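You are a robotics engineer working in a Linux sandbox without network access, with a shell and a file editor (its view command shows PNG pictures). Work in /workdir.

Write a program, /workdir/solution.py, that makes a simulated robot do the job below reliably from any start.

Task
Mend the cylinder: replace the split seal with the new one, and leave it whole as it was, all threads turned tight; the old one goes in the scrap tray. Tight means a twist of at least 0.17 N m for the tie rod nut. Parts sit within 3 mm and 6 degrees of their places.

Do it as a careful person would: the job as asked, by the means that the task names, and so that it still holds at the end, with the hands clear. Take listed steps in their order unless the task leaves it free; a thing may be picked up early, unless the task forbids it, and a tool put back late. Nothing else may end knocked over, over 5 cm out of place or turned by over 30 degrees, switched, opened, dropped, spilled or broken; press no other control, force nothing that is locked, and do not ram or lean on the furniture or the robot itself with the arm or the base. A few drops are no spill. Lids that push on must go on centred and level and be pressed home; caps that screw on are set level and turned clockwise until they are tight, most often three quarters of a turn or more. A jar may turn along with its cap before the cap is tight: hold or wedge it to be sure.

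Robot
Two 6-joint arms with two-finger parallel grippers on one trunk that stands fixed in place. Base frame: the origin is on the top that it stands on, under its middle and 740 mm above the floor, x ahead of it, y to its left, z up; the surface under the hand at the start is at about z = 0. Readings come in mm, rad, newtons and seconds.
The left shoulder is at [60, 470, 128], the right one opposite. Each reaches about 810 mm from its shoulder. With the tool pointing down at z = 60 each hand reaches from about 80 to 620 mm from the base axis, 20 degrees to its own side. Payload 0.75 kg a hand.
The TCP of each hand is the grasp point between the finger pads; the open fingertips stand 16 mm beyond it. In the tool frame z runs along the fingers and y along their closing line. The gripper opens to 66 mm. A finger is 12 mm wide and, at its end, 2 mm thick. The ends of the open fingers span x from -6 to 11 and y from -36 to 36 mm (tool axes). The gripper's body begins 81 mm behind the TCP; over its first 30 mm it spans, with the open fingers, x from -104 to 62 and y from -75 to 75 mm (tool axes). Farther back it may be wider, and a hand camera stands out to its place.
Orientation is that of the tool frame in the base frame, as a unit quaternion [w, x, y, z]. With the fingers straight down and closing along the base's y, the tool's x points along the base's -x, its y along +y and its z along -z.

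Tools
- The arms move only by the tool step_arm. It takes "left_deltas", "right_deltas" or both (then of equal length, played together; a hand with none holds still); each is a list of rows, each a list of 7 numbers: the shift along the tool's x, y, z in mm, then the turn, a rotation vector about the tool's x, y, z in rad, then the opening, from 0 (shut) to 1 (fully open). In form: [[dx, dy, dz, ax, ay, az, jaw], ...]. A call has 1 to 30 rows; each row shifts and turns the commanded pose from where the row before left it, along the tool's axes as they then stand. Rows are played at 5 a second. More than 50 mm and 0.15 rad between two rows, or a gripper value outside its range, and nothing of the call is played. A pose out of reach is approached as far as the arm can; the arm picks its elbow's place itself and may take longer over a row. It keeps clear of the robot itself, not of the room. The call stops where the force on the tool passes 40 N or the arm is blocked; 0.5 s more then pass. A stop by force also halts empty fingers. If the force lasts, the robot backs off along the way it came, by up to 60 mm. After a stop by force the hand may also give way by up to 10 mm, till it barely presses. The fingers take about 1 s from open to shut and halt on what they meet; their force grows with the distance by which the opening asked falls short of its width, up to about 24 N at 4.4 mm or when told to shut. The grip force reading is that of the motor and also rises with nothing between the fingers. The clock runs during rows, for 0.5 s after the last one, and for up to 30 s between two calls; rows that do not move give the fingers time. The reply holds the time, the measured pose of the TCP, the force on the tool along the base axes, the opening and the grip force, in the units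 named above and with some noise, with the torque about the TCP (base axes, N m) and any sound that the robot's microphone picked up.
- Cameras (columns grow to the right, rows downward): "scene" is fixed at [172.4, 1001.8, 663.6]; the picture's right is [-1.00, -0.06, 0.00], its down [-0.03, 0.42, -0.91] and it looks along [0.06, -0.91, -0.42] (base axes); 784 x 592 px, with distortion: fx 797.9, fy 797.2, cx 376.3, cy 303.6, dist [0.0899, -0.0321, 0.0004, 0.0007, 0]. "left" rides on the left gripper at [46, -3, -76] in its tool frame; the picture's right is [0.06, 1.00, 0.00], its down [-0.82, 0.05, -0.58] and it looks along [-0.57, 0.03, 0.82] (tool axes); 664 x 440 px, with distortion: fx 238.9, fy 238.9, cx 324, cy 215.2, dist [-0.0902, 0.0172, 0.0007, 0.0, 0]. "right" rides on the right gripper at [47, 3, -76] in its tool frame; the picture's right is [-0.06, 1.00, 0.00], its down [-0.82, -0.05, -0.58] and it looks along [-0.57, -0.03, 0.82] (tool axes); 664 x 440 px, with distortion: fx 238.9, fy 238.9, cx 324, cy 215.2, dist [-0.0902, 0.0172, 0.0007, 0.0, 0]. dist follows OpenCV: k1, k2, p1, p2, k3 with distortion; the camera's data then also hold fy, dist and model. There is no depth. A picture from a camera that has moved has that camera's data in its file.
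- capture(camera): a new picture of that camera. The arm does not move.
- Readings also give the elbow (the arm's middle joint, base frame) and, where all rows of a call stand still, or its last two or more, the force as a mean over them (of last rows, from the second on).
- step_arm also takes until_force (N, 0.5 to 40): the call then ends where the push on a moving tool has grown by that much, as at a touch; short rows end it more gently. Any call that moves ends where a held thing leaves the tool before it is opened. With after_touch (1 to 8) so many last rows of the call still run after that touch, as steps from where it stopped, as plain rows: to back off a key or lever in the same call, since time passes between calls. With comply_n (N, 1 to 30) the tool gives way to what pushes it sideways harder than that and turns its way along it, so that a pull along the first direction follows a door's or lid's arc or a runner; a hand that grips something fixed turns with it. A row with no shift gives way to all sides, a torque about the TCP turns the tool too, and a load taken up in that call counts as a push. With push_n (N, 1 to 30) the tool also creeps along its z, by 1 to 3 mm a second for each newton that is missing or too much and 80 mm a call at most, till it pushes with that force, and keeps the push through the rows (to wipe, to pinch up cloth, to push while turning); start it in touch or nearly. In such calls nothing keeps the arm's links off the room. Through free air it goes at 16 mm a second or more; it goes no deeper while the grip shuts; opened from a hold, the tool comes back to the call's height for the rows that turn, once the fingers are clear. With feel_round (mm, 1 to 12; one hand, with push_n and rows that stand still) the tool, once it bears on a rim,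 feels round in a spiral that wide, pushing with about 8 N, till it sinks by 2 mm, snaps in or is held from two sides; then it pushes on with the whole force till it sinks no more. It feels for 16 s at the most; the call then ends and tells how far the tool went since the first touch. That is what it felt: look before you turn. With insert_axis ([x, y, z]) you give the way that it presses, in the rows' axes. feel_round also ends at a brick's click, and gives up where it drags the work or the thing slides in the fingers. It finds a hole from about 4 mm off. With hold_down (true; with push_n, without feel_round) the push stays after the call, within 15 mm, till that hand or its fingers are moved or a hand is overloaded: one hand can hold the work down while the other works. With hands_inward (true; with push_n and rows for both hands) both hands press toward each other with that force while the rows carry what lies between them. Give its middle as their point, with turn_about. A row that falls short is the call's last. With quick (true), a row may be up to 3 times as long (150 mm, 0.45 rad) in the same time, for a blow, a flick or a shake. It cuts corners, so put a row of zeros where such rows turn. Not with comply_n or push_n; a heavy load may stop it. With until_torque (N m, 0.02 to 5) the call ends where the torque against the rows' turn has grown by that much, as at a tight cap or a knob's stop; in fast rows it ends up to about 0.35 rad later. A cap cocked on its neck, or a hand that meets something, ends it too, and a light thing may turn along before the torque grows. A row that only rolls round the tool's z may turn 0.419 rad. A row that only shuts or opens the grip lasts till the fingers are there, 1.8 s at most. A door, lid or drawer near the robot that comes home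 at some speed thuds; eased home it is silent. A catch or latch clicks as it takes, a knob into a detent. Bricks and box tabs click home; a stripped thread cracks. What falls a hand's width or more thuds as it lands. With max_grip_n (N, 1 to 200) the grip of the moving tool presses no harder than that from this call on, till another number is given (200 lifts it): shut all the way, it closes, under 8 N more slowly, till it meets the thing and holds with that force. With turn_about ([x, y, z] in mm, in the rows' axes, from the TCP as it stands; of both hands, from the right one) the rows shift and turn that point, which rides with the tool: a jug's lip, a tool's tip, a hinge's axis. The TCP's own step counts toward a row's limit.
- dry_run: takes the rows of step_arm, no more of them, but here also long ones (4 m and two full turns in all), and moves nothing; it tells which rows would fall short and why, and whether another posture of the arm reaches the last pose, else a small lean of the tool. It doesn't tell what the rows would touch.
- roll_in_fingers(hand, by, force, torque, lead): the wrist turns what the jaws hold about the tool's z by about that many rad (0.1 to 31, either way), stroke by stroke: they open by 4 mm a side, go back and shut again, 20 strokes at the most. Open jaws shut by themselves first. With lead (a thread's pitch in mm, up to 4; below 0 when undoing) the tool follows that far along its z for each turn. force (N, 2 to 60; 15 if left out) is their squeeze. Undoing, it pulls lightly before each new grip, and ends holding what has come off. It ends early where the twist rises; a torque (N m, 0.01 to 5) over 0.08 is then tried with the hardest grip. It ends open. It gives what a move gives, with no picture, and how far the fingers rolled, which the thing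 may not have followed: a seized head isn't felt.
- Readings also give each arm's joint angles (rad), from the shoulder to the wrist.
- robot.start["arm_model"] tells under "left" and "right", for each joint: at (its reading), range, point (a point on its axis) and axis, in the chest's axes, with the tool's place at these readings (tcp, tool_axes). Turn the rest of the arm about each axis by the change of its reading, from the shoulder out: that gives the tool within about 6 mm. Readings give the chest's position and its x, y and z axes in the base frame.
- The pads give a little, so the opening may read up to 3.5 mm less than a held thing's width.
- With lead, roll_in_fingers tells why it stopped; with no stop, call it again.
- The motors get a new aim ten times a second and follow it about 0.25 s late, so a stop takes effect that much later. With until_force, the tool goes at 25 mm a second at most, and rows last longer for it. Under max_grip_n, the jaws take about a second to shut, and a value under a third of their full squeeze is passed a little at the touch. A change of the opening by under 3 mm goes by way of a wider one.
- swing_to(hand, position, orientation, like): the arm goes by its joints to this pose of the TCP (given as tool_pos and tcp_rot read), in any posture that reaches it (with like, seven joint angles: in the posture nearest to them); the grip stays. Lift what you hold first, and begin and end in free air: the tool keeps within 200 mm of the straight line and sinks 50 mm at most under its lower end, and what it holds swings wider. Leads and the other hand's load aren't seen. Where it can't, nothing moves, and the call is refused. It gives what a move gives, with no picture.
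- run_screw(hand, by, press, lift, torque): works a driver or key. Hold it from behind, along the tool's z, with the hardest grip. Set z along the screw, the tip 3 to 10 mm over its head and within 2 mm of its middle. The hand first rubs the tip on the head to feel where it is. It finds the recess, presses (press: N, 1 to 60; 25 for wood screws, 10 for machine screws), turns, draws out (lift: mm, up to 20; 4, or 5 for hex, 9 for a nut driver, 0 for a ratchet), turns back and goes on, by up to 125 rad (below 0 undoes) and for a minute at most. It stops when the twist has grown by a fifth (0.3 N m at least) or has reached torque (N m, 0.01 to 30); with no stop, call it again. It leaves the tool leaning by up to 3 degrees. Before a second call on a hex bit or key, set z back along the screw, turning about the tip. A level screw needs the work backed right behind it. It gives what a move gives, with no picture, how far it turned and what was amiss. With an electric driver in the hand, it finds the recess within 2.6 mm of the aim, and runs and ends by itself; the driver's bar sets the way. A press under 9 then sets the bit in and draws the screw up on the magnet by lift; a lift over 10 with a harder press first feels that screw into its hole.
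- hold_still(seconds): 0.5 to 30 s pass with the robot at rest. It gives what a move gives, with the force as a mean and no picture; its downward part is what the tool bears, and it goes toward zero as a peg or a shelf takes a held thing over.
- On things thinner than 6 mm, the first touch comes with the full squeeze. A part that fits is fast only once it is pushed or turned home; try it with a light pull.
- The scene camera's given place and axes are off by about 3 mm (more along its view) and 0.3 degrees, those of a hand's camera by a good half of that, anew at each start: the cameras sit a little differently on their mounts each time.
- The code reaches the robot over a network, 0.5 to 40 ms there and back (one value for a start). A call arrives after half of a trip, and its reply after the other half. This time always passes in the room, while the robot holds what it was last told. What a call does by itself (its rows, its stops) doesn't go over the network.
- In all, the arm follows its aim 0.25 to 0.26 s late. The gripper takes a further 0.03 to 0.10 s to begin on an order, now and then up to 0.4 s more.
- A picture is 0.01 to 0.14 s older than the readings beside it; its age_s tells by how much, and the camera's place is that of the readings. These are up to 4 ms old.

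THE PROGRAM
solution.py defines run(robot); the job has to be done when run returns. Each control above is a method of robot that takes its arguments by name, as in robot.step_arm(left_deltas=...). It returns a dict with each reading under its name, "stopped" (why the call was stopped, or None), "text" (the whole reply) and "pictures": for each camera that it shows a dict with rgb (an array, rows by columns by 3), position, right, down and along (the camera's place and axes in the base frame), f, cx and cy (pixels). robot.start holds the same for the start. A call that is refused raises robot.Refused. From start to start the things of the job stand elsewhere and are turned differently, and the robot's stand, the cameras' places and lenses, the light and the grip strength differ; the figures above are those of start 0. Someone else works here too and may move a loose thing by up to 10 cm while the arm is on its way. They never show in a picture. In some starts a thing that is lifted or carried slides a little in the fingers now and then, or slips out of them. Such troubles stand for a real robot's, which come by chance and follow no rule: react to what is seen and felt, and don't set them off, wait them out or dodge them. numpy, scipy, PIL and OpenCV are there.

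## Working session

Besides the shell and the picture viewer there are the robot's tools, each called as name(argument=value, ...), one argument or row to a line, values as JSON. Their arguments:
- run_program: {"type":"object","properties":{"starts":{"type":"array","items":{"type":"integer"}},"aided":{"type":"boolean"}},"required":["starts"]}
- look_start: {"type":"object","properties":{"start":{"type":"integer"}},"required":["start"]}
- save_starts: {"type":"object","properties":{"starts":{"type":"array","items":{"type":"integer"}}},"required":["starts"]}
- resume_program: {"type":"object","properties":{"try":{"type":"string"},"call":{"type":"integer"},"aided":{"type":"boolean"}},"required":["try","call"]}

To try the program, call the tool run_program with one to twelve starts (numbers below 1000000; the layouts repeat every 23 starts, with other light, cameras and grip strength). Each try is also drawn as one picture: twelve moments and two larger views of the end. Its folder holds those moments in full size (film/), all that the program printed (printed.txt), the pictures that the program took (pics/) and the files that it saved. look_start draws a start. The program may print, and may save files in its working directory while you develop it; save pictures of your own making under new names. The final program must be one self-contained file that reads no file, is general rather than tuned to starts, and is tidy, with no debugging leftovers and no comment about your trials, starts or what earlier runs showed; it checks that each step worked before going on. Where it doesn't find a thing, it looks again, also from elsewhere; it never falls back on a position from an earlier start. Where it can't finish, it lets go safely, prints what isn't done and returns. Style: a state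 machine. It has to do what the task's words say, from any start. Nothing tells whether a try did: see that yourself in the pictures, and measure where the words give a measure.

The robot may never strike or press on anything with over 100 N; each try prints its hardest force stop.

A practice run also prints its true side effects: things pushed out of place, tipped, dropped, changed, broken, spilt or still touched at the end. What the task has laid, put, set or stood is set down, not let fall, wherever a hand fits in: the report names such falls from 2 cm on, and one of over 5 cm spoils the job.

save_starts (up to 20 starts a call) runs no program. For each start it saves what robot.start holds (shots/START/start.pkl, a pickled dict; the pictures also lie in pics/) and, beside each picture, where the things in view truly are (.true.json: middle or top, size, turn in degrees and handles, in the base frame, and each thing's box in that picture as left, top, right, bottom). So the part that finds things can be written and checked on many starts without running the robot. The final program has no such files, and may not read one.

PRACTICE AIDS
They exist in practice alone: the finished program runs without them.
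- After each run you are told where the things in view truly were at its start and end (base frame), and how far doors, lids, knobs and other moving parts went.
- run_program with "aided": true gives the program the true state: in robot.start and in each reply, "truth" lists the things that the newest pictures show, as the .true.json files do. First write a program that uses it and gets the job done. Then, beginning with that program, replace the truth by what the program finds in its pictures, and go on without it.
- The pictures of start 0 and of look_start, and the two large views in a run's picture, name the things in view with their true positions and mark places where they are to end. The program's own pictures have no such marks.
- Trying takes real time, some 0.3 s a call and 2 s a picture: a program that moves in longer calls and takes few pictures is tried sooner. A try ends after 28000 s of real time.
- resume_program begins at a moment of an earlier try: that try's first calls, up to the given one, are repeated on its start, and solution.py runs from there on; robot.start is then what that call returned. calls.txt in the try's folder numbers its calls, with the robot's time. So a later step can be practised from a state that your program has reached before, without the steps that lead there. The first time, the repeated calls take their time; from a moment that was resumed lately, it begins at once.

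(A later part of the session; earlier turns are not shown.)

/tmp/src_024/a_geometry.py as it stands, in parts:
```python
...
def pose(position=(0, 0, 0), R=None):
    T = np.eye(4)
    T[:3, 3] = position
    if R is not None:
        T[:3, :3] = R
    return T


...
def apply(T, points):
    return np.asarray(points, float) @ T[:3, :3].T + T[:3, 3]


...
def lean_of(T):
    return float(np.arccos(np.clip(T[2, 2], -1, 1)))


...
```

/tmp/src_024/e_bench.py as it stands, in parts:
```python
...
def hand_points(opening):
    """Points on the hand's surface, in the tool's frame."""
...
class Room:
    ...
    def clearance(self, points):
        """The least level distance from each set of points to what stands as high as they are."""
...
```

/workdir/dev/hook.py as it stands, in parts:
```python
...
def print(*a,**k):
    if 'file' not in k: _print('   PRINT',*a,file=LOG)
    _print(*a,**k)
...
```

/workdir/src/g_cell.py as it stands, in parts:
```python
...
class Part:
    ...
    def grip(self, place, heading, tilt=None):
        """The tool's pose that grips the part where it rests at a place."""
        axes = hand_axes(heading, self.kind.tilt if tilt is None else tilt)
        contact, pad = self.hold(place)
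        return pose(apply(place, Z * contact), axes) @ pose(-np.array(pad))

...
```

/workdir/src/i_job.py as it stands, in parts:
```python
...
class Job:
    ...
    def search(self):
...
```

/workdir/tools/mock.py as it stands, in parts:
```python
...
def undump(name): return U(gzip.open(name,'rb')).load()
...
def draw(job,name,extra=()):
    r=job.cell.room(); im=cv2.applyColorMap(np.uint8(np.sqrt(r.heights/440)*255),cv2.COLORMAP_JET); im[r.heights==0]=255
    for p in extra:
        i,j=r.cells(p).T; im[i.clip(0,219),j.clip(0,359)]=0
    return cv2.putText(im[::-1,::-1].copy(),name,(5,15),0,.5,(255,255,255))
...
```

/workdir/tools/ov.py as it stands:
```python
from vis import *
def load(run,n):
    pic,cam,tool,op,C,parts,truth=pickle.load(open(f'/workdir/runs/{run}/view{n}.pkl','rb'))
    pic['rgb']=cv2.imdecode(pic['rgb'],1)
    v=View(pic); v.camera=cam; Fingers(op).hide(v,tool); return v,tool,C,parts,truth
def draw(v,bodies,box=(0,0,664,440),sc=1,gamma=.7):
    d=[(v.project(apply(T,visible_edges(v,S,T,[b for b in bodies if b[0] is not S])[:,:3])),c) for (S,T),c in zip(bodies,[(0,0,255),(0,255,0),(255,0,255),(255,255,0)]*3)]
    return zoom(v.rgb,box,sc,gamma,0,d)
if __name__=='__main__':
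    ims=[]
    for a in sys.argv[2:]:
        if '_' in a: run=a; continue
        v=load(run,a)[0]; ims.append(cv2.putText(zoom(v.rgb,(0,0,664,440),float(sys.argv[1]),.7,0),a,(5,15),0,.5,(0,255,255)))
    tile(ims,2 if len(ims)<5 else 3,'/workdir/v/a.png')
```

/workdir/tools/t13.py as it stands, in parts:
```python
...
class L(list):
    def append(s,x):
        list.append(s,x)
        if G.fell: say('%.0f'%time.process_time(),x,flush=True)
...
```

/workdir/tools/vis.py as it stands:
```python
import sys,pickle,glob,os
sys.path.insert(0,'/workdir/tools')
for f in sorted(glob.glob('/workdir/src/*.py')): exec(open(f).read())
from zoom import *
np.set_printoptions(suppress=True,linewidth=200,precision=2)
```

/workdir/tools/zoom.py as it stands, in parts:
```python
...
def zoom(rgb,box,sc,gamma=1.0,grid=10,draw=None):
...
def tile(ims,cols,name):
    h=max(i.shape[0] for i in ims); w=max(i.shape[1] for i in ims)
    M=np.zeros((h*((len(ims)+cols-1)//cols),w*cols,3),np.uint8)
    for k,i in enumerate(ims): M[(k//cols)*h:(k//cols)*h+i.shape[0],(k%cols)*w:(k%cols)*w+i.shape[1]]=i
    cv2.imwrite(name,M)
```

```bash
cd /workdir && sed -n 257,345p runs/025_start96/log.txt | cut -c1-260; sed -n 398,447p runs/025_start96/replies.txt | cut -c1-200
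```

```text
== SCRAP split seal call 393 t 751.4 cpu 172
  travel r 393 394 [ 182.2 -189.2   73.4] heading 165 q [0.86, 0.12, 2.09, 0.53, 1.22, -2.25] miss [ 0.4 -0.5  2.9]
  sight 395 r 49 49 38 33 38 38 20 35 30 14 0.67/153 fix [-0.  -0.7  0.2  0.   0.2 -0.1] at [ 182.5 -190.4   76.5] load [ 182.4 -190.1   56.4   27.5   19.7] slid [ 0.3  0.1 -1.  -0.1 -0.8  0.4] [([180.0, -189.0], [44.0, 81.0], -61.0, 21)]
  move 396 z 33.5 miss [-0.3 -0.2 -0.6 -0.1 -0.1 -0.3] F [2.8 2.1 6.6]
  sight 400 r 0.77/146 fix [ 0.  -0.8  0.2  0.1  0.1 -0. ] at [ 179.9 -189.2   78.2]
  in tray True 0.73/135 [([180.0, -188.0], [4.0, 18.0], -59.0, 0)] [([180.0, -187.0], [0.0, 22.0], 7.0, 0)]
== FETCH new seal call 400 t 764.4 cpu 175
  travel r 401 402 [ 313.7 -167.1   71.5] heading 105 q [0.48, 0.21, 2.2, 1.25, 0.95, -2.23] miss [0.5 1.5 2.3]
  sight 403 r 0.65/532 fix [ 0.3 -0.4 -0.3 -0.1 -0.   0.1] at [ 314.5 -165.9   73.5]
  standing new seal True 0.86/189 [ 311.9 -161.     1.4    0.1    0. ] [([311.0, -159.0], [0.0, 14.0], 177.0, 0)] None
  sight 405 r 0.58/509 fix [-0.   0.2  0.4  0.1 -0.   0.1] at [ 313.2 -166.6   39.2]
  standing new seal True 0.86/210 [ 311.6 -159.6    0.9    0.1    0. ] [([311.0, -159.0], [0.0, 14.0], 177.0, 0)] None
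  settle True 0 [-0.4  0.1  1.7  0.5 -0.2  0.4]
  move 406 z 20.6 miss [ 3.2  3.  13.4  2.1 -2.2  0.5] F [-0.2 -4.3 22.6]
   PRINT Setback: the fingers do not go down round the new seal.
   FAILED -> RECOVER
== RECOVER new seal call 406 t 775.9 cpu 177
  move 409 z 70.0 miss [-1.9  1.2 -2.6 -0.2  0.3  0.4] F [-1.6 -0.7 -9.1]
== FETCH new seal call 409 t 779.1 cpu 177
  travel r 410 411 [ 313.5 -166.7   72.6] heading 105 q [0.49, 0.21, 2.2, 1.25, 0.94, -2.23] miss [ 0.7  0.7 -0.2]
  sight 412 r 0.66/532 fix [-0.  -0.  -0.  -0.   0.   0.1] at [ 314.2 -165.9   72.4]
  standing new seal True 0.92/192 [ 310.2 -161.     1.6    0.1    0. ] [([309.0, -159.0], [0.0, 14.0], 179.0, 0)] None
  sight 414 r 0.53/510 fix [ 0.1  0.   0.2  0.  -0.   0. ] at [ 312.2 -167.8   39.6]
  standing new seal True 0.82/208 [ 310.2 -160.     1.2    0.1    0. ] [([309.0, -159.0], [0.0, 14.0], 179.0, 0)] None
  settle True 0 [ 0.1 -0.6  1.7  0.3 -0.1 -0.1]
  move 415 z 20.9 miss [ 3.9  4.3 13.5  1.6 -1.8  0.4] F [-11.4  -8.7  22. ]
   PRINT Setback: the fingers do not go down round the new seal.
   FAILED -> RECOVER
== RECOVER new seal call 415 t 786.0 cpu 179
  move 418 z 70.0 miss [-1.2  1.  -3.6 -0.2  0.2  0.4] F [-0.6 -0.3 -8.6]
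== FETCH new seal call 418 t 789.2 cpu 179
  travel r 419 420 [ 312.1 -167.2   72.9] heading 105 q [0.49, 0.21, 2.21, 1.25, 0.94, -2.23] miss [-0.3  0.8 -0.5]
  sight 421 r 0.63/536 fix [ 0.  -0.2 -0.2 -0.  -0.   0.1] at [ 311.8 -166.6   72.2]
  standing new seal True 0.88/193 [ 310.2 -160.9    1.6    0.1    0. ] [([309.0, -159.0], [0.0, 14.0], 179.0, 0)] None
  sight 423 r 0.59/504 fix [ 0.   0.1  0.2 -0.  -0.  -0. ] at [ 312.  -167.9   39.9]
  standing new seal True 0.85/208 [ 310.  -159.9    1.2    0.1    0. ] [([309.0, -159.0], [0.0, 14.0], 179.0, 0)] None
  settle True 0 [ 0.2 -0.9  2.  -0.1 -0.1 -0.3]
  move 424 z 20.9 miss [ 5.6  4.6 13.4  1.6 -2.2  0.5] F [-10.2  -7.8  21.4]
   PRINT Setback: the fingers do not go down round the new seal.
   FAILED -> RECOVER
== RECOVER new seal call 424 t 795.7 cpu 180
  move 427 z 70.0 miss [-0.2  0.8 -3.2 -0.1  0.3  0.6] F [-1.7  0.5 -9.2]
== FETCH new seal call 427 t 798.9 cpu 180
  travel r 428 429 [ 311.9 -167.    72.9] heading 105 q [0.48, 0.21, 2.2, 1.25, 0.95, -2.24] miss [1.2 0.2 1. ]
  sight 430 r 0.65/532 fix [ 0.1 -0.1 -0.  -0.   0.   0.1] at [ 313.2 -166.9   73.9]
  standing new seal True 0.88/192 [ 310.2 -160.9    1.8    0.1    0. ] [([309.0, -159.0], [0.0, 14.0], 179.0, 0)] None
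  sight 432 r 0.60/495 fix [-0.1  0.   0.2 -0.  -0.1  0. ] at [ 311.9 -170.1   40. ]
  standing new seal True 0.89/208 [ 310.1 -160.     1.2    0.1    0. ] [([309.0, -159.0], [0.0, 14.0], 179.0, 0)] None
  settle True 1 [ 0.7  0.   1.3  0.6 -0.5 -0.3]
  move 434 z 20.9 miss [ 6.4  5.2 13.5  2.  -2.7  0.4] F [-10.   -7.6  22.1]
   PRINT Setback: the fingers do not go down round the new seal.
   FAILED -> RECOVER
== RECOVER new seal call 434 t 806.7 cpu 182
  move 437 z 70.0 miss [ 0.6  1.5 -0.8 -0.2  0.1  0.1] F [-1.4 -0.1 -8. ]
== FETCH new seal call 437 t 809.8 cpu 182
  travel r 438 439 [ 312.  -167.1   72.9] heading 105 q [0.49, 0.21, 2.2, 1.25, 0.95, -2.22] miss [1.2 2.2 2.4]
  sight 440 r 0.65/535 fix [ 0.3 -0.1 -0.2 -0.   0.   0. ] at [ 313.5 -165.1   75. ]
  standing new seal True 0.89/188 [ 310.3 -161.1    1.9    0.1    0. ] [([309.0, -159.0], [0.0, 14.0], 179.0, 0)] None
  sight 442 r 0.57/492 fix [-0.   0.1  0.2  0.  -0.   0. ] at [ 309.9 -170.9   38.8]
  standing new seal True 0.84/206 [ 310.3 -160.1    1.3    0.1    0. ] [([309.0, -159.0], [0.0, 14.0], 179.0, 0)] None
  settle True 1 [ 0.1 -0.1 -0.8 -0.1  0.1  0. ]
  move 444 z 21.0 miss [-1.   0.1  1.   0.1  0.1  0.1] F [2.4 0.4 4.9]
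  settle True 1 [ 0.3 -0.3 -2.  -0.2  0.  -0.3]
  take 447 46.9 32.9 [ 0.6 -0.  10.8]
== LIFT new seal call 447 t 820.6 cpu 184
  sight 449 r 0.85/174 0.55/346 fix [ 0.1 -0.  -0.4 -0.1 -0.1  0. ] at [ 312.6 -168.5   55. ] load [ 310.  -158.8   37.     0.3    0.8] slid [-0.6 -0.1  1.5 -0.   0.5  0.1] [([309.0, -159.0], [36.0, 50.0], 179.0, 0)]
== FIT new seal call 449 t 822.5 cpu 184
   ! 450 ['heard: thud']
#### DROP 453 new seal on from [  67. -158.  158.] truth [([310.0, -158.0], [0.0, 14.0], -177.0, 0)] cyl [243.   0.]
   PRINT Setback: dropped.
   FAILED -> RECOVER
== RECOVER new seal call 453 t 829.3 cpu 185
  move 458 z 177.5 miss [-0.3  0.1  0.2  0.   0.   0. ] F [ 1.6  1.4 -2.3]
== SEARCH new seal call 458 t 833.9 cpu 185
  travel r 458 459 [ 272.6 -204.9  270. ] heading 51 q [0.94, -0.07, 1.51, -0.03, 1.66, 0.07] miss [-1.5  0.7  2.5]
  sight 460 r 0.99/106 fix [-0.  -0.  -0.1 -0.1  0.1  0. ] at [ 271.1 -204.2  272.4]
  standing new seal True 0.81/84 [ 311.1 -158.2    0.3    0.1    0. ] [([310.0, -158.0], [0.0, 14.0], -177.0, 0)] None
== FETCH new seal call 460 t 838.7 cpu 186
  travel r 461 462 [ 313.  -165.3   72. ] heading 105 q [0.49, 0.22, 2.2, 1.27, 0.95, -2.24] miss [0.4 1.8 1.6]
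  sight 463 r 0.65/534 fix [ 0.  -0.1 -0.  -0.   0.   0.1] at [ 313.4 -163.6   73.5]
  standing new seal True 0.87/188 [ 310.9 -159.9    1.7    0.1    0. ] [([310.0, -158.0], [0.0, 14.0], -177.0, 0)] None
  sight 465 r 0.58/498 fix [-0.1  0.   0.2 -0.  -0.  -0.1] at [ 313.6 -168.8   39.1]
  standing new seal True 0.86/208 [ 310.8 -158.7    1.3    0.1    0. ] [([310.0, -158.0], [0.0, 14.0], -177.0, 0)] None
  settle True 2 [-0.9 -0.5 -1.7  0.1 -0.3 -0.1]
  move 468 z 21.0 miss [ 2.3  1.9  3.2  0.8 -0.5 -0.2] F [-7.4 -5.   4.9]
  settle True 5 [-0.   0.6 -0.9 -0.1  0.2  0.3]
  take 475 46.7 33.5 [ 3.   0.  10.3]
== LIFT new seal call 475 t 861.9 cpu 189
  sight 477 r 0.79/174 0.60/354 fix [ 0.1 -0.2 -1.  -0.3 -0.1 -0. ] at [ 313.1 -164.8   59. ] load [ 311.2 -157.3   39.3    0.1    0.9] slid [-0.4 -0.3  1.1 -0.   0.3  0.3] [([310.0, -158.0], [39.0, 53.0], -177.0, 0)]
398 762.7 step_arm {'right_deltas': 1} right [178.7, -184.9, 25.6] [-0.5, 0.8, -0.9] [0.09, -0.07, -0.11] 65.7 0.1
399 764.4 step_arm {'right_deltas': 6} right [177.4, -183.1, 70.8] [-0.3, -0.9, -7.7] [0.25, -0.19, -0.18] 65.7 0.0
400 764.4 capture {'camera': 'right'} right
401 766.7 step_arm {'right_deltas': 1} right [177.5, -182.3, 72.0] [2.7, 3.1, -6.2] [-0.04, -0.09, -0.01] 62.4 0.1
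402 771.9 step_arm {'right_deltas': 21} right [308.7, -165.4, 64.7] [2.8, -0.7, 4.8] [0.07, 0.18, 0.26] 62.4 0.1
403 771.9 capture {'camera': 'right'} right
404 774.0 step_arm {'right_deltas': 6} right [306.5, -167.0, 29.7] [2.2, 0.0, 7.7] [0.18, 0.08, 0.22] 62.4 0.1
405 774.0 capture {'camera': 'right'} right
406 775.9 step_arm {'right_deltas': 5} right [309.6, -164.3, 24.2] [-0.2, -4.3, 22.6] [0.42, -0.28, 0.17] 62.1 0.0
407 776.6 step_arm {'right_deltas': 1} right [309.3, -164.4, 24.6] [-0.3, 0.4, 1.5] [-0.22, -0.27, -0.24] 62.9 0.0
408 777.4 step_arm {'right_deltas': 1} right [309.3, -164.4, 24.7] [-1.1, -0.5, -0.1] [-0.12, -0.13, -0.17] 62.9 0.1
409 779.1 step_arm {'right_deltas': 6} right [308.5, -162.6, 58.0] [-1.6, -0.7, -9.1] [-0.15, -0.22, -0.26] 62.9 0.1
410 780.9 step_arm {'right_deltas': 1} right [309.0, -162.1, 58.8] [-0.2, -0.5, -8.5] [-0.09, -0.22, -0.26] 62.9 0.0
411 782.0 step_arm {'right_deltas': 2} right [308.6, -165.8, 63.4] [-0.4, 0.5, -7.6] [0.14, 0.12, 0.06] 62.9 0.1
412 782.0 capture {'camera': 'right'} right
413 784.1 step_arm {'right_deltas': 6} right [305.5, -168.5, 30.0] [2.3, 0.8, 6.6] [0.26, 0.08, 0.24] 62.9 0.1
414 784.1 capture {'camera': 'right'} right
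415 786.0 step_arm {'right_deltas': 5} right [309.0, -163.7, 24.7] [-11.4, -8.7, 22.0] [0.36, -0.3, 0.03] 61.8 0.1
416 786.7 step_arm {'right_deltas': 1} right [309.1, -163.8, 25.0] [-6.0, -0.6, 0.7] [-0.18, -0.26, -0.22] 62.7 0.1
417 787.4 step_arm {'right_deltas': 1} right [309.5, -163.9, 25.1] [-3.2, -0.8, 0.1] [-0.16, -0.18, -0.13] 62.7 0.0
418 789.2 step_arm {'right_deltas': 6} right [309.3, -162.2, 57.0] [-0.6, -0.3, -8.6] [-0.15, -0.23, -0.26] 62.7 0.0
419 790.8 step_arm {'right_deltas': 1} right [309.5, -161.8, 57.6] [-1.1, 0.1, -8.3] [-0.12, -0.2, -0.26] 62.7 0.0
420 791.8 step_arm {'right_deltas': 2} right [306.2, -166.4, 63.3] [8.9, 6.6, -7.9] [-0.09, -0.26, -0.27] 62.7 0.1
421 791.8 capture {'camera': 'right'} right
422 793.8 step_arm {'right_deltas': 6} right [305.4, -168.6, 30.4] [1.7, 0.8, 4.6] [0.14, 0.2, 0.26] 62.7 0.0
423 793.8 capture {'camera': 'right'} right
424 795.7 step_arm {'right_deltas': 5} right [310.5, -163.2, 24.6] [-10.2, -7.8, 21.4] [-0.07, -0.65, -0.29] 62.3 0.1
425 796.4 step_arm {'right_deltas': 1} right [310.5, -163.2, 24.9] [-7.8, -3.1, 1.7] [-0.17, -0.22, -0.13] 62.7 0.2
426 797.1 step_arm {'right_deltas': 1} right [310.7, -163.0, 25.0] [-7.9, -4.2, 1.8] [-0.17, -0.17, -0.11] 62.7 0.0
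427 798.9 step_arm {'right_deltas': 6} right [311.5, -161.5, 57.4] [-1.7, 0.5, -9.2] [-0.11, -0.22, -0.27] 62.7 0.0
428 800.4 step_arm {'right_deltas': 1} right [311.7, -161.2, 58.0] [-0.4, 0.4, -9.0] [-0.13, -0.19, -0.22] 62.7 0.1
429 801.5 step_arm {'right_deltas': 2} right [307.5, -166.8, 64.8] [7.7, 6.8, -6.4] [-0.12, -0.22, -0.27] 62.7 0.1
430 801.5 capture {'camera': 'right'} right
431 803.7 step_arm {'right_deltas': 6} right [305.4, -170.9, 30.3] [0.0, 0.1, 5.8] [0.11, 0.13, 0.18] 62.7 0.1
432 803.7 capture {'camera': 'right'} right
433 805.1 step_arm {'right_deltas': 3} right [305.8, -168.0, 29.4] [-3.9, -3.4, 7.6] [0.22, 0.01, 0.14] 62.7 0.0
434 806.7 step_arm {'right_deltas': 5} right [311.3, -162.8, 24.5] [-10.0, -7.6, 22.1] [-0.01, -0.63, -0.25] 61.9 0.0
435 807.4 step_arm {'right_deltas': 1} right [311.1, -163.1, 24.9] [-5.8, -1.4, -0.2] [-0.2, -0.26, -0.23] 62.5 0.1
436 808.1 step_arm {'right_deltas': 1} right [311.1, -163.2, 25.0] [-5.2, -1.5, -0.6] [-0.15, -0.25, -0.23] 62.4 0.1
437 809.8 step_arm {'right_deltas': 6} right [312.8, -161.0, 59.8] [-1.4, -0.1, -8.0] [-0.13, -0.25, -0.3] 62.4 0.0
438 811.3 step_arm {'right_deltas': 1} right [313.2, -160.8, 60.3] [-0.5, 0.4, -8.6] [-0.13, -0.2, -0.28] 62.4 0.1
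439 812.3 step_arm {'right_deltas': 2} right [307.7, -165.0, 66.1] [10.0, 5.8, -6.4] [-0.11, -0.22, -0.24] 62.4 0.0
440 812.3 capture {'camera': 'right'} right
441 814.3 step_arm {'right_deltas': 6} right [303.1, -171.7, 29.2] [2.6, 2.9, 4.8] [0.11, 0.2, 0.26] 62.4 0.0
442 814.3 capture {'camera': 'right'} right
443 815.7 step_arm {'right_deltas': 3} right [305.5, -168.2, 27.5] [-8.8, -4.8, 3.6] [0.01, 0.04, 0.12] 62.4 0.1
444 817.2 step_arm {'right_deltas': 5} right [303.9, -168.3, 12.2] [2.4, 0.4, 4.9] [0.19, 0.18, 0.27] 62.4 0.0
445 818.4 step_arm {'right_deltas': 3} right [305.1, -168.8, 9.3] [4.0, -0.4, 3.9] [0.18, 0.21, 0.24] 62.4 0.1
446 819.2 step_arm {'right_deltas': 1} right [304.8, -169.6, 8.9] [-1.2, 0.9, -1.9] [-0.33, -0.22, -0.15] 62.4 0.0
447 820.6 step_arm {'right_deltas': 1} right [305.0, -169.6, 9.1] [2.3, 0.1, -0.6] [0.11, 0.11, 0.11] 46.9 32.9
```

```bash
cd /workdir && cat > /tmp/t1.py <<'EOF'
import sys; sys.path.insert(0,'/workdir/tools')
from mock import *
import mock
job,state=undump('/workdir/runs/025_start96/state400.pkl')
c=job.cell
for p in c.parts: say(p.name,p.where.name,p.pose[:3,3])
say('tray',c.tray[:3,3],'cyl',c.cylinder[:3,3])
part=job.new_seal
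tool=part.grip(part.pose,np.radians(105),.97)
pts=apply(tool,hand_points(62.4))
room=c.room(part)
say(room.clearance(pts))
d=np.array([room.clearance(p[None]) for p in pts]); i=np.argsort(d)[:8]; say(np.c_[pts[i],hand_points(62.4)[i],d[i]])
im=draw(job,'96',[pts[pts[:,2]<90]])
cv2.imwrite('/workdir/v/b.png',cv2.resize(im,None,fx=3,fy=3,interpolation=cv2.INTER_NEAREST))
EOF
python3 /tmp/t1.py; cd tools && python3 ov.py 1 025_start96 403 405 460 432; ls ../runs/025_start96/film | head -20
```

```text
first nut ON_BENCH [239.06 142.82   1.43]
second nut ON_BENCH [621.36 200.86  11.46]
third nut ON_BENCH [162.71 142.63  22.05]
fourth nut ON_BENCH [ 370.97 -131.11   22.21]
head ON_BENCH [ 331.73 -406.74    1.42]
barrel ON_BENCH [124.25  -4.05   0.51]
split seal SCRAPPED [ 184.91 -186.99   12.8 ]
new seal ON_BENCH [ 315.64 -158.13   -0.21]
tray [ 182.88 -186.18    0.  ] cyl [246.88   1.82   0.  ]
14.3876
[[ 352.22 -148.85   22.44   -6.32  -37.74    4.     14.39]
 [ 347.03 -148.95    3.02    9.    -32.7    16.     16.8 ]
 [ 343.97 -143.34   12.09   -2.    -31.2    16.     17.58]
 [ 345.42 -142.95   12.09   -2.    -32.7    16.     17.58]
 [ 345.58 -149.34    3.02    9.    -31.2    16.     19.99]
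 [ 354.81 -158.52    7.82   11.4   -37.74    4.     19.99]
 [ 345.9  -150.54   22.44   -6.32  -31.2     4.     22.4 ]
 [ 276.04 -214.59   22.23   18.6    52.86  -32.     24.  ]]
00_0s.png
01_86s.png
02_127s.png
03_208s.png
04_313s.png
05_412s.png
06_601s.png
07_767s.png
08_918s.png
09_1087s.png
10_1268s.png
11_1522s.png
```

View /workdir/v/a.png

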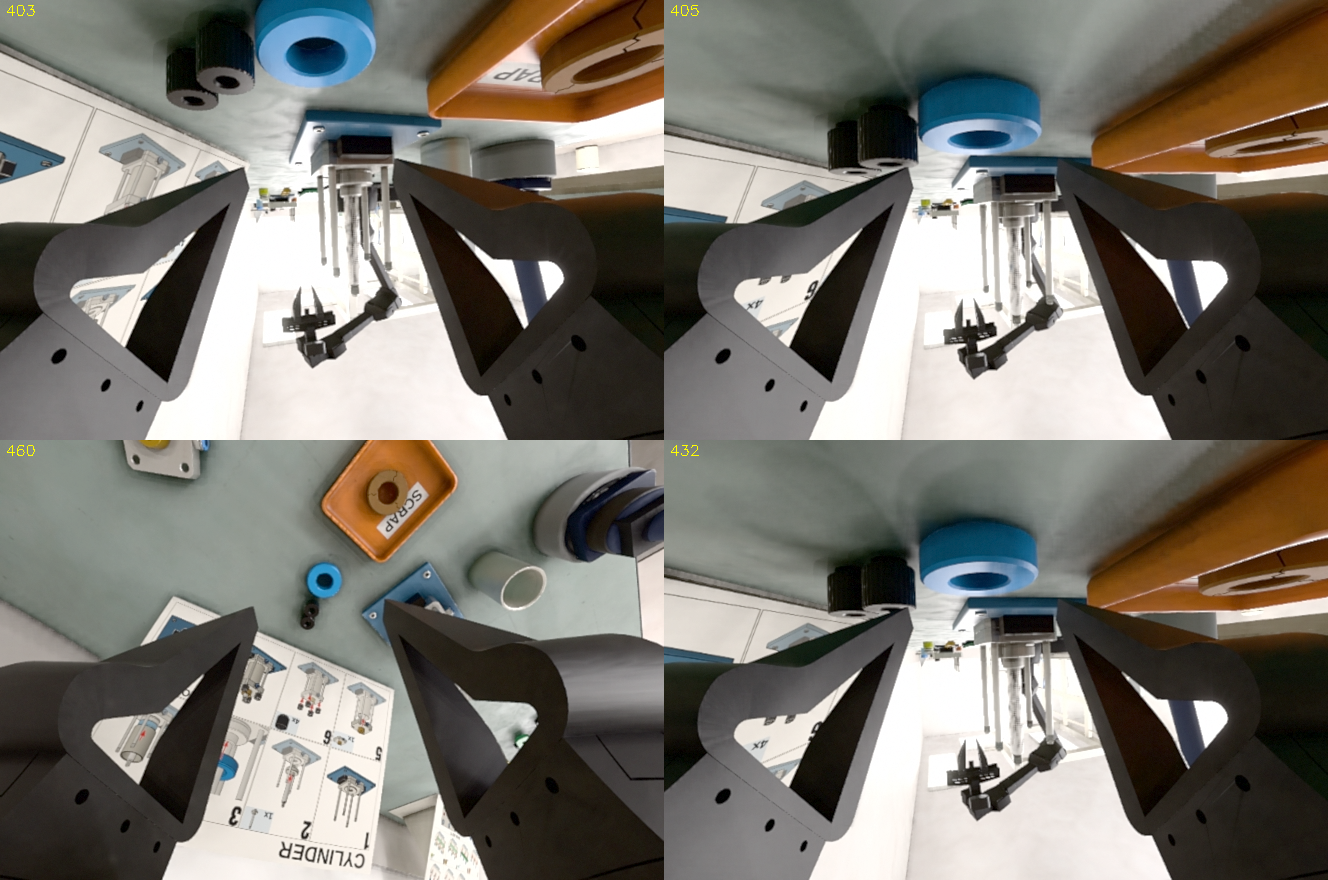

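View /workdir/v/b.png

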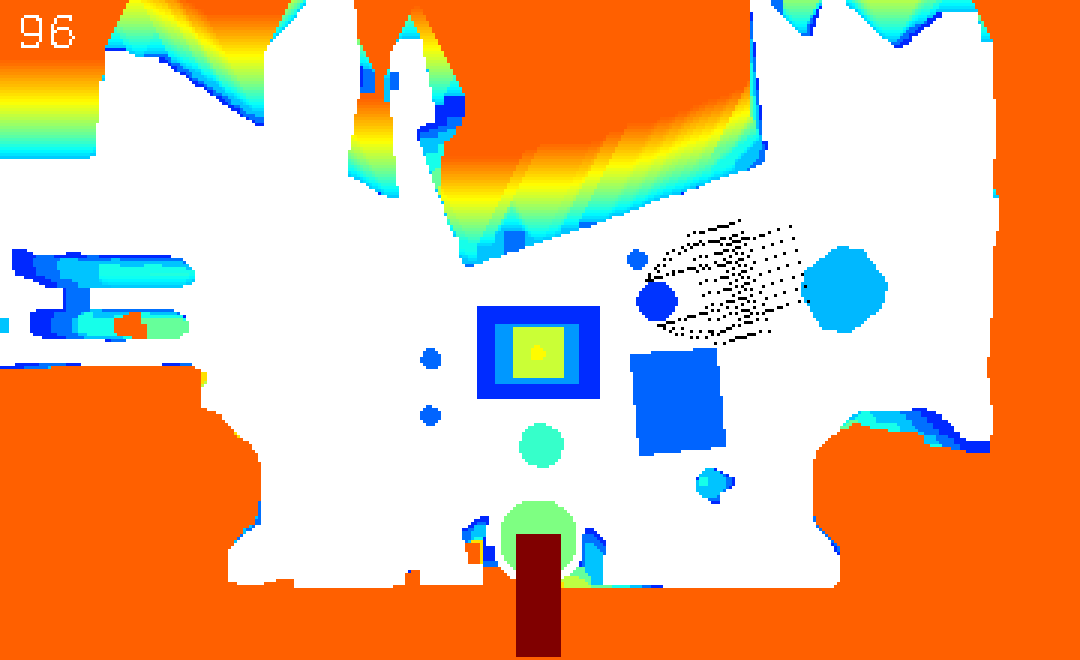

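```bash
cd /workdir && grep -n "second nut" runs/025_start96/log.txt | cut -c1-330 | head -20; grep -n "standing.*True" runs/025_start*/log.txt | python3 -c "
import sys,re
import numpy as np
for l in sys.stdin:
    m=re.search(r'\[([ \d\.\-]+)\] \[\(\[([\d\.\-]+), ([\d\.\-]+)\]',l)
    if not m: print('NOTRUTH',l[:250].strip()); continue
    p=np.array(m.group(1).split(),float)
    if np.hypot(p[0]-float(m.group(2)),p[1]-float(m.group(3)))>20: print(l[:400].strip())
"
```

```text
37:== UNSCREW second nut call 72 t 182.5 cpu 91
54:== LIFT second nut call 120 t 267.6 cpu 93
57:== PARK second nut call 122 t 268.9 cpu 94
58:#### DROP 126 second nut off from [ 119. -174.  177.] truth [([347.0, -152.0], [0.0, 22.0], -79.0, 0)] cyl [243.   0.]
61:== RECOVER second nut call 126 t 282.4 cpu 99
63:== SEARCH second nut call 131 t 286.7 cpu 99
66:  standing second nut False 68 68 53 58 65 70 68 52 68 58 47 60 55 77 52 71 71 74 40 64 67 48 48 50 65 79 57 62 50 46 33 67 100 100 0 0 100 0 75 100 0 100 0 0 100 0 0 0 0 0 0 0 0 0 0 0 0 0 0 0 11 15 5 6 10 14 19 5 14 5 19 9 11 5 0.00/20 [ 362.6 -174.    22.  -113.2  180. ] [([347.0, -152.0], [0.0, 22.0], -79.0, 0)] None
69:  standing second nut False 48 48 50 42 36 40 40 41 40 32 52 42 58 73 35 100 100 100 64 73 50 81 100 83 75 50 67 80 100 70 0 0 0 0 0 0 0 0 0 0 0 0 0 0 0 50 50 0 0 33 0 0 0 0 0 33 0 0 0 0 0 0 0 0 0 0 0 0 0 0 0 0 0 0 0.00/0 [ 362.6 -174.    22.  -113.2  180. ] [([347.0, -152.0], [0.0, 22.0], -79.0, 0)] None
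72:  standing second nut True 57 57 54 46 39 43 43 39 43 54 50 57 61 57 52 33 22 70 65 45 55 55 52 57 80 61 44 67 52 62 100 100 0 0 0 0 100 100 100 100 100 100 0 0 0 0 0 0 0 0 0 0 0 0 0 0 0 0 0 0 89 78 91 80 64 53 86 90 43 91 88 42 91 71 0.57/7 [ 617.5  199.    11.5 -179.3   90. ] [([235.0, 141.0], [0.0, 22.0], -76.0, 0)] None
850:   PRINT Not done: fourth nut (fetch), third nut (fetch), second nut (fetch), first nut (fetch), head (fetch), barrel (search)
NOTRUTH runs/025_start101/log.txt:560:  standing barrel True 0.56/63 [572.8 -86.2   0.5 -34.    0. ] [] None
runs/025_start93/log.txt:304:  standing head True 0.59/41 [ 252.2 -117.5   10.2   -0.2    0. ] [([237.0, -100.0], [110.0, 149.0], -90.0, 0)] 0
runs/025_start95/log.txt:494:  standing barrel True 15 12 22 21 0.84/25 [225.6 -15.9  10.1  22.2   0. ] [([257.0, 13.0], [63.0, 145.0], -73.0, 1)] None
runs/025_start96/log.txt:72:  standing second nut True 57 57 54 46 39 43 43 39 43 54 50 57 61 57 52 33 22 70 65 45 55 55 52 57 80 61 44 67 52 62 100 100 0 0 0 0 100 100 100 100 100 100 0 0 0 0 0 0 0 0 0 0 0 0 0 0 0 0 0 0 89 78 91 80 64 53 86 90 43 91 88 42 91 71 0.57/7 [ 617.5  199.    11.5 -179.3   90. ] [([235.0, 141.0], [0.0, 22.0], -76.0, 0)] None
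runs/025_start97/log.txt:240:  standing head True 1.00/21 0.73/45 0.39/180 [243.  -99.4  10.   -0.2   0. ] [([318.0, -276.0], [0.0, 39.0], 39.0, 180)] 0
runs/025_start98/log.txt:199:  standing head True 1.00/22 [243.5 -99.6  10.   -0.2   0. ] [([415.0, -51.0], [-14.0, 62.0], -22.0, 144)] None
NOTRUTH runs/025_start99/log.txt:181:  standing barrel True 0.30/107 0.30/118 0.38/93 0.56/88 [ 498.2 -166.4    0.3  -36.9    0. ] [] None
```

```bash
cd /workdir && grep -n "Setback\|DROP\|== " runs/025_start97/log.txt | cut -c1-200 | sed -n 1,200p | grep -n "DROP\|Setback" | head -40; cat > /tmp/t2.py <<'EOF'
import sys; sys.path.insert(0,'/workdir/tools')
from mock import *
import mock
job,state=undump('/workdir/runs/025_start97/state522.pkl')
c=job.cell
say(state)
for p in c.parts: say(p.name,p.where.name,p.pose[:3,3],np.degrees(lean_of(p.pose)))
say('tray',c.tray[:3,3],'cyl',c.cylinder[:3,3])
im=draw(job,'97')
cv2.imwrite('/workdir/v/b.png',cv2.resize(im,None,fx=3,fy=3,interpolation=cv2.INTER_NEAREST))
EOF
python3 /tmp/t2.py
```

```text
8:58:#### DROP 125 second nut off from [  69. -131.  100.] truth [([318.0, -228.0], [0.0, 22.0], 156.0, 0)] cyl [ 243. -100.]
9:59:   PRINT Setback: dropped.
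18:113:#### DROP 239 fourth nut off from [ -62. -128.  162.] truth [([189.0, -220.0], [0.0, 22.0], 157.0, 0)] cyl [ 243. -100.]
19:114:   PRINT Setback: dropped.
25:141:#### DROP 269 head off from [ 153. -193.  188.] truth [([318.0, -276.0], [0.0, 39.0], 39.0, 180)] cyl [ 243. -100.]
26:142:   PRINT Setback: dropped.
29:180:   PRINT Setback: the head is not found.
32:218:   PRINT Setback: the head is not found.
37:255:#### DROP 356 barrel off from [-0.  0. 85.] truth [([243.0, -100.0], [34.0, 114.0], -87.0, 0)] cyl [ 243. -100.]
38:257:   PRINT Setback: dropped.
43:279:#### DROP 385 barrel off from [  1.  -0. 100.] truth [([243.0, -100.0], [34.0, 114.0], -87.0, 0)] cyl [ 243. -100.]
44:281:   PRINT Setback: dropped.
52:329:#### DROP 439 split seal off from [ -4.   3. 144.] truth [([243.0, -100.0], [51.0, 65.0], -99.0, 0)] cyl [ 243. -100.]
53:331:   PRINT Setback: dropped.
58:353:#### DROP 463 split seal off from [-1.  1. 94.] truth [([243.0, -100.0], [51.0, 65.0], -99.0, 0)] cyl [ 243. -100.]
59:355:   PRINT Setback: dropped.
68:401:#### DROP 515 new seal on from [ 161. -138.  181.] truth [([391.0, -162.0], [0.0, 14.0], -124.0, 0)] cyl [ 243. -100.]
69:402:   PRINT Setback: dropped.
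73:411:   PRINT Setback: neither hand can get at the new seal.
77:420:   PRINT Setback: neither hand can get at the new seal.
81:429:   PRINT Setback: neither hand can get at the new seal.
85:438:   PRINT Setback: neither hand can get at the new seal.
89:447:   PRINT Setback: neither hand can get at the new seal.
93:456:   PRINT Setback: neither hand can get at the new seal.
97:465:   PRINT Setback: neither hand can get at the new seal.
101:474:   PRINT Setback: neither hand can get at the new seal.
105:483:   PRINT Setback: neither hand can get at the new seal.
109:492:   PRINT Setback: neither hand can get at the new seal.
113:501:   PRINT Setback: neither hand can get at the new seal.
State.RECOVER
first nut ON_BENCH [ 119.97 -182.52    0.11] 8.537736462515939e-07
second nut ON_BENCH [ 320.86 -225.59   21.98] 179.97027711946956
third nut ON_BENCH [  60.46 -139.66    0.01] 1.7075472925031877e-06
fourth nut ON_BENCH [ 191.6  -216.52   21.99] 179.95523946618243
head ON_BENCH [245.31 -96.95  10.01] 0.0
barrel ON_BENCH [ 434.45 -422.03   -0.17] 0.0
split seal SCRAPPED [ 234.36 -350.6    12.52] 20.474612720274845
new seal LOST [ 393.08 -159.25   -0.39] 0.0
tray [ 233.27 -349.54    0.  ] cyl [245.27 -97.54   0.  ]
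```

View /workdir/v/b.png

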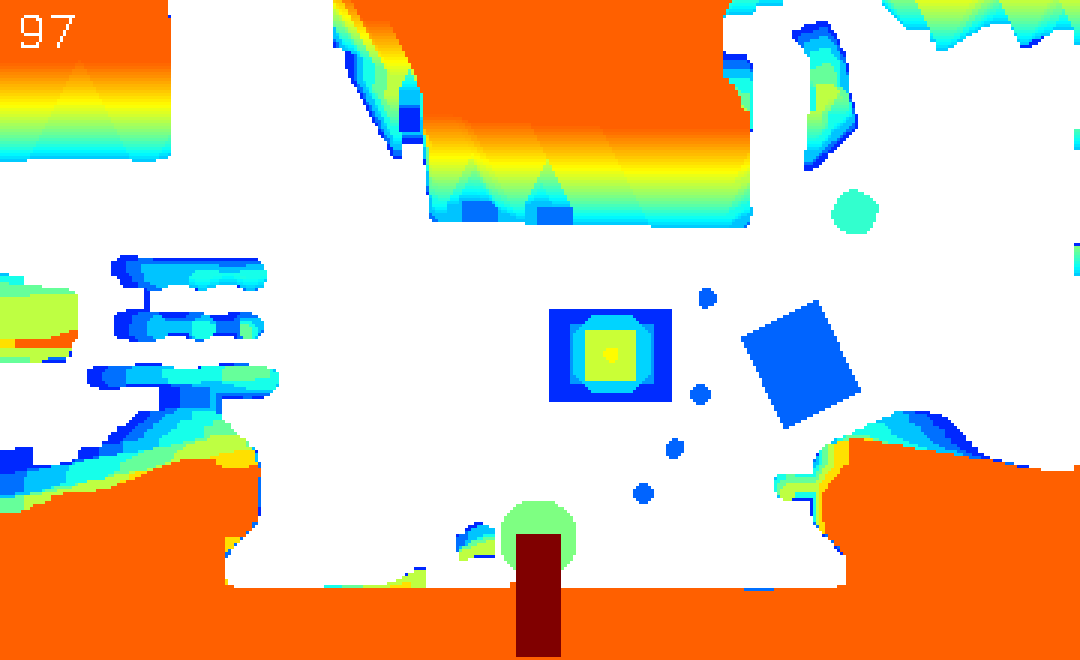

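```bash
cd /workdir && for r in runs/019_* runs/020_* runs/023_* runs/024_*; do n=$(grep -c "left the fingers" $r/log.txt); echo "$r slips=$n thuds=$(grep -c thud $r/log.txt) $(grep 'Setback' $r/log.txt | sed 's/.*Setback: //' | cut -c1-60 | sort | uniq -c | tr '\n' ';' | tr -s ' ')"; done | cut -c1-330
```

```text
runs/019_start0 slips=0 thuds=0 
runs/019_start24 slips=0 thuds=0 
runs/020_start10 slips=1 thuds=0 
runs/020_start11 slips=0 thuds=0 
runs/020_start2 slips=0 thuds=0 
runs/020_start23 slips=0 thuds=0 
runs/020_start3 slips=0 thuds=0 
runs/020_start4 slips=0 thuds=0 
runs/020_start47 slips=0 thuds=0 
runs/020_start5 slips=0 thuds=0 
runs/020_start6 slips=0 thuds=1 
runs/020_start7 slips=0 thuds=0 
runs/020_start8 slips=0 thuds=0 
runs/020_start9 slips=0 thuds=0 
runs/023_start10 slips=1 thuds=0  1 stopped in row 10 (right hand): the held thing left the tool; 1 stopped in row 20 (left hand): the held thing left the tool;; 1 the barrel has left the fingers.;
runs/023_start11 slips=0 thuds=0 
runs/023_start29 slips=0 thuds=0 
runs/023_start4 slips=0 thuds=0 
runs/023_start46 slips=0 thuds=0 
runs/023_start48 slips=0 thuds=0 
runs/023_start49 slips=0 thuds=0 
runs/023_start51 slips=0 thuds=0  12 the right hand has no free way to [216. -71. 205.].;
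runs/023_start54 slips=0 thuds=0 
runs/023_start55 slips=0 thuds=0 
runs/023_start6 slips=0 thuds=0 
runs/023_start7 slips=0 thuds=0  1 the fingers shut to 0 mm, not on the fourth nut.; 1 the fourth nut is still on its thread.;
runs/024_start51 slips=0 thuds=0  1 the third nut is not as it was last seen.;
runs/024_start69 slips=0 thuds=0  2 the barrel is not as it was last seen.;
runs/024_start70 slips=0 thuds=0  1 the barrel is not as it was last seen.;
runs/024_start71 slips=0 thuds=0 
runs/024_start72 slips=0 thuds=0 
runs/024_start73 slips=0 thuds=0 
runs/024_start75 slips=1 thuds=0  1 the head has left the fingers.;
runs/024_start76 slips=0 thuds=0  1 stopped in row 13 (right hand): the force on the tool passed;
runs/024_start77 slips=0 thuds=1  1 stopped in row 7 (right hand): the held thing left the tool;; 1 stopped in row 9 (right hand): the held thing left the tool;; 1 the first nut is not as it was last seen.;
runs/024_start78 slips=0 thuds=0 
runs/024_start79 slips=0 thuds=0  1 stopped in row 4 (left hand): the held thing left the tool; ;
runs/024_start80 slips=1 thuds=0  1 stopped in row 7 (right hand): the held thing left the tool;; 1 the first nut has left the fingers.; 1 the first nut is not as it was last seen.; 1 the fourth nut is not as it was last seen.; 1 the second nut is not as it was last seen.;
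```

```bash
cd /workdir && for r in runs/020_start10 runs/023_start10 runs/024_start75 runs/024_start77 runs/024_start79 runs/024_start80; do echo "#### $r"; grep -n -B3 -A9 "Setback.*left the\|Setback: stopped in row.*left" $r/log.txt | grep "==\|Setback\|standing\|mounted" | sed -E 's/( [0-9]+){12,}/ .../' | cut -c1-220; done
```

```text
#### runs/020_start10
#### runs/023_start10
155:   PRINT Setback: the barrel has left the fingers.
157-== RECOVER barrel call 289 t 552.4 cpu 112
159-== SEARCH barrel call 294 t 557.5 cpu 112
162-  mounted barrel 87 87 12 24 0.44/142 True rise 0.0 [-0.1 -0.1 -0.  -0.  -0.1  0. ] [([243.0, 0.0], [34.0, 114.0], -88.0, 0)] [([243.0, 0.0], [22.0, 174.0], -90.0, 0)]
163-== GRIP barrel call 296 t 559.5 cpu 113
181:   PRINT Setback: stopped in row 20 (left hand): the held thing left the tool; the commanded pose is now the measured one.
183-== RECOVER barrel call 316 t 585.5 cpu 115
185-== SEARCH barrel call 321 t 590.2 cpu 115
188-  mounted barrel 83 83 12 25 0.38/141 True rise 0.0 [-0.  -0.  -0.1  0.  -0.1  0. ] [([243.0, 0.0], [34.0, 114.0], -91.0, 0)] [([243.0, 0.0], [22.0, 174.0], -90.0, 0)]
189-== GRIP barrel call 323 t 591.9 cpu 116
393-== FIT second nut call 610 t 1038.8 cpu 169
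395:   PRINT Setback: stopped in row 10 (right hand): the held thing left the tool; the commanded pose is now the measured one.
397-== RECOVER second nut call 611 t 1043.4 cpu 170
399-== SEARCH second nut call 616 t 1047.7 cpu 170
402-  standing second nut True ....00/0 [ 361.5 -175.4   22.1    0.   180. ] [([360.0, -175.0], [0.0, 22.0], 4.0, 180)] None
403-== FETCH second nut call 618 t 1053.5 cpu 173
#### runs/024_start75
273-== LIFT head call 449 t 843.1 cpu 174
275:   PRINT Setback: the head has left the fingers.
277-== RECOVER head call 451 t 844.9 cpu 174
280-== SEARCH head call 456 t 849.4 cpu 174
283-  standing head True 0.78/187 0.27/161 0.25/167 [ 333.9 -502.    -0.1  -61.2    0. ] [([331.0, -495.0], [0.0, 39.0], -151.0, 0)] 2
284-== FETCH head call 458 t 852.4 cpu 182
#### runs/024_start77
31-== PARK first nut call 67 t 161.2 cpu 76
33:   PRINT Setback: stopped in row 7 (right hand): the held thing left the tool; the commanded pose is now the measured one.
35-== RECOVER first nut call 68 t 168.9 cpu 81
37-== SEARCH first nut call 73 t 173.2 cpu 81
40-  mounted first nut 0.00/33 0.15/33 0.14/36 False rise -110.0 [-0.   0.1  7.4 -0.  -0.   0. ] [([271.0, -128.0], [132.0, 154.0], -90.0, 0)] [([243.0, -100.0], [22.0, 174.0], -90.0, 0)]
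41-  standing first nut False ....54/13 [285.  -76.5  22.  -21.5 180. ] [([271.0, -128.0], [132.0, 154.0], -90.0, 0)] None
446-== FIT fourth nut call 693 t 1283.0 cpu 230
448:   PRINT Setback: stopped in row 9 (right hand): the held thing left the tool; the commanded pose is now the measured one.
450-== RECOVER fourth nut call 694 t 1287.6 cpu 231
452-== SEARCH fourth nut call 699 t 1292.3 cpu 231
455-  standing fourth nut True ....00/0 [ 374.7 -294.9   10.9  141.6   90. ] [([365.0, -288.0], [0.0, 22.0], -133.0, 90)] None
456-== FETCH fourth nut call 701 t 1294.3 cpu 235
#### runs/024_start79
81:   PRINT Setback: stopped in row 4 (left hand): the held thing left the tool; the commanded pose is now the measured one.
83-== RECOVER third nut call 178 t 370.1 cpu 90
85-== SEARCH third nut call 183 t 374.8 cpu 90
88-  mounted third nut 1.00/33 1.00/33 1.00/33 True rise 5.5 [ 0.1 -1.1  5.5  0.3 -0.  -0. ] [([215.0, 28.0], [139.0, 161.0], -86.0, 0)] [([243.0, 0.0], [22.0, 174.0], -90.0, 0)]
89-== UNSCREW third nut call 186 t 382.4 cpu 91
#### runs/024_start80
287-== LIFT first nut call 461 t 839.7 cpu 154
289:   PRINT Setback: the first nut has left the fingers.
291-== RECOVER first nut call 463 t 841.4 cpu 154
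294-== SEARCH first nut call 468 t 845.8 cpu 154
297-  standing first nut True ....17/24 [271.6 118.3  22.1   0.  180. ] [([271.0, 119.0], [-3.0, 25.0], -139.0, 90)] None
298-== FETCH first nut call 470 t 852.1 cpu 159
481-== LIFT fourth nut call 766 t 1384.4 cpu 223
483:   PRINT Setback: stopped in row 7 (right hand): the held thing left the tool; the commanded pose is now the measured one.
485-== RECOVER fourth nut call 767 t 1386.6 cpu 223
487-== SEARCH fourth nut call 772 t 1390.8 cpu 223
490-  standing fourth nut True ....11/19 [ 266.  -285.1   21.7    0.   179.9] [([263.0, -286.0], [0.0, 22.0], -176.0, 0)] None
491-== FETCH fourth nut call 774 t 1393.5 cpu 227
```

```bash
cd /workdir && sed -n 58,73p runs/025_start96/log.txt | cut -c1-150; sed -n 37,48p runs/024_start77/log.txt | sed -E 's/( [0-9]+){30,}/ .../' | cut -c1-250; cat tools/vis.py; cat tools/edit.py; cd tools; python3 - <<'EOF'
from ov import *
ims=[]
for run,n in (('025_start96',133),('025_start96',135),('025_start96',137),('024_start77',75)):
    try: v=load(run,n)[0]
    except Exception as e: print(e); continue
    ims.append(cv2.putText(zoom(v.rgb,(0,0,664,440),1,.7,0),str(n),(5,15),0,.5,(0,255,255)))
tile(ims,2,'/workdir/v/a.png')
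EOF
```

```text
#### DROP 126 second nut off from [ 119. -174.  177.] truth [([347.0, -152.0], [0.0, 22.0], -79.0, 0)] cyl [243.   0.]
   PRINT Setback: dropped.
   FAILED -> RECOVER
== RECOVER second nut call 126 t 282.4 cpu 99
  move 131 z 206.1 miss [-0. -0.  0.  0. -0. -0.] F [4.9 6.6 3.1]
== SEARCH second nut call 131 t 286.7 cpu 99
  travel r 131 132 [ 319.6 -215.8  270. ] heading 44 q [0.81, 0.0, 1.43, -0.04, 1.66, 0.06] miss [-2.3 -0.9  1.3]
  sight 133 r 0.88/251 fix [ 0.3  0.1 -0.  -0.2  0.1 -0.1] at [ 317.6 -216.6  271.2]
  standing second nut False 68 68 53 58 65 70 68 52 68 58 47 60 55 77 52 71 71 74 40 64 67 48 48 50 65 79 57 62 50 46 33 67 100 100 0 0 100 0 75 100 0
  travel r 133 134 [ 443.  -207.8  270. ] heading 34 q [0.63, 0.4, 0.88, -0.02, 1.82, 0.05] miss [-3.   1.   1.4]
  sight 135 r 0.87/300 fix [ 0.5  0.4 -0.2 -0.   0.1 -0.1] at [ 440.6 -206.4  271.2]
  standing second nut False 48 48 50 42 36 40 40 41 40 32 52 42 58 73 35 100 100 100 64 73 50 81 100 83 75 50 67 80 100 70 0 0 0 0 0 0 0 0 0 0 0 0 0 0
  travel r 135 136 [327.7 -92.8 270. ] heading 54 q [0.98, 0.42, 0.86, -0.04, 1.83, 0.05] miss [ 2.6 -0.  -1.9]
  sight 137 r 0.89/446 fix [-0.   0.6 -0.5  0.   0.1  0.1] at [330.2 -92.2 267.6]
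  standing second nut True 57 57 54 46 39 43 43 39 43 54 50 57 61 57 52 33 22 70 65 45 55 55 52 57 80 61 44 67 52 62 100 100 0 0 0 0 100 100 100 100 1
== UNSCREW third nut call 137 t 303.6 cpu 114
== SEARCH first nut call 73 t 173.2 cpu 81
  travel r 73 74 [ 254.9 -128.4  270. ] heading 60 q [1.05, 0.13, 1.27, 0.01, 1.75, -0.03] miss [-1.2  0.1 -2.3]
  sight 75 r 0.86/351 fix [-0.1 -0.3 -0.2  0.2 -0.1 -0. ] at [ 253.6 -128.6  267.6]
  mounted first nut 0.00/33 0.15/33 0.14/36 False rise -110.0 [-0.   0.1  7.4 -0.  -0.   0. ] [([271.0, -128.0], [132.0, 154.0], -90.0, 0)] [([243.0, -100.0], [22.0, 174.0], -90.0, 0)]
  standing first nut False ....54/13 [285.  -76.5  22.  -21.5 180. ] [([271.0, -128.0], [132.0, 154.0], -90.0, 0)] None
  travel r 75 76 [ 374.5 -120.8  270. ] heading 48 q [0.83, 0.46, 0.78, 0.02, 1.91, -0.02] miss [-0.7 -1.2  0.2]
  sight 77 r 0.88/266 fix [ 0.   0.5  0.3  0.  -0.1 -0.1] at [ 373.8 -121.4  270.5]
  mounted first nut 0.00/32 0.09/33 0.12/33 False rise -110.0 [ 0.2 -0.2  9.8  0.   0.  -0. ] [([271.0, -128.0], [132.0, 154.0], -90.0, 0)] [([243.0, -100.0], [22.0, 174.0], -90.0, 0)]
  standing first nut False ....00/0 [285.  -76.5  22.  -21.5 180. ] [([271.0, -128.0], [132.0, 154.0], -90.0, 0)] None
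  travel r 77 78 [ 249.7 -396.1  300. ] heading 90 q [0.34, -0.5, 1.8, 0.02, 1.83, -1.25] miss [-1.7 -3.3  0.8]
  travel l 78 79 [256.7 106.4 270. ] heading -62 q [1.1, 0.22, 1.15, 0.01, 1.74, 0.0] miss [ 0.6 -4.7 -3.3]
  sight 80 l 0.79/257 fix [-0.   0.2 -0.2  0.   0.1 -0.1] at [257.2 101.9 266.5]
import sys,pickle,glob,os
sys.path.insert(0,'/workdir/tools')
for f in sorted(glob.glob('/workdir/src/*.py')): exec(open(f).read())
from zoom import *
np.set_printoptions(suppress=True,linewidth=200,precision=2)
def sub(path,old,new):
    s=open(path).read(); assert s.count(old)==1,(path,old[:70],s.count(old)); open(path,'w').write(s.replace(old,new))
def between(path,a,b,new):
    s=open(path).read(); assert s.count(a)==1,(path,a,s.count(a)); i=s.index(a); j=s.index(b,i) if b else len(s); open(path,'w').write(s[:i]+new+s[j:])
g='/workdir/src/g_cell.py'; h='/workdir/src/h_plan.py'; j='/workdir/src/i_job.py'; d='/workdir/src/d_arm.py'
```

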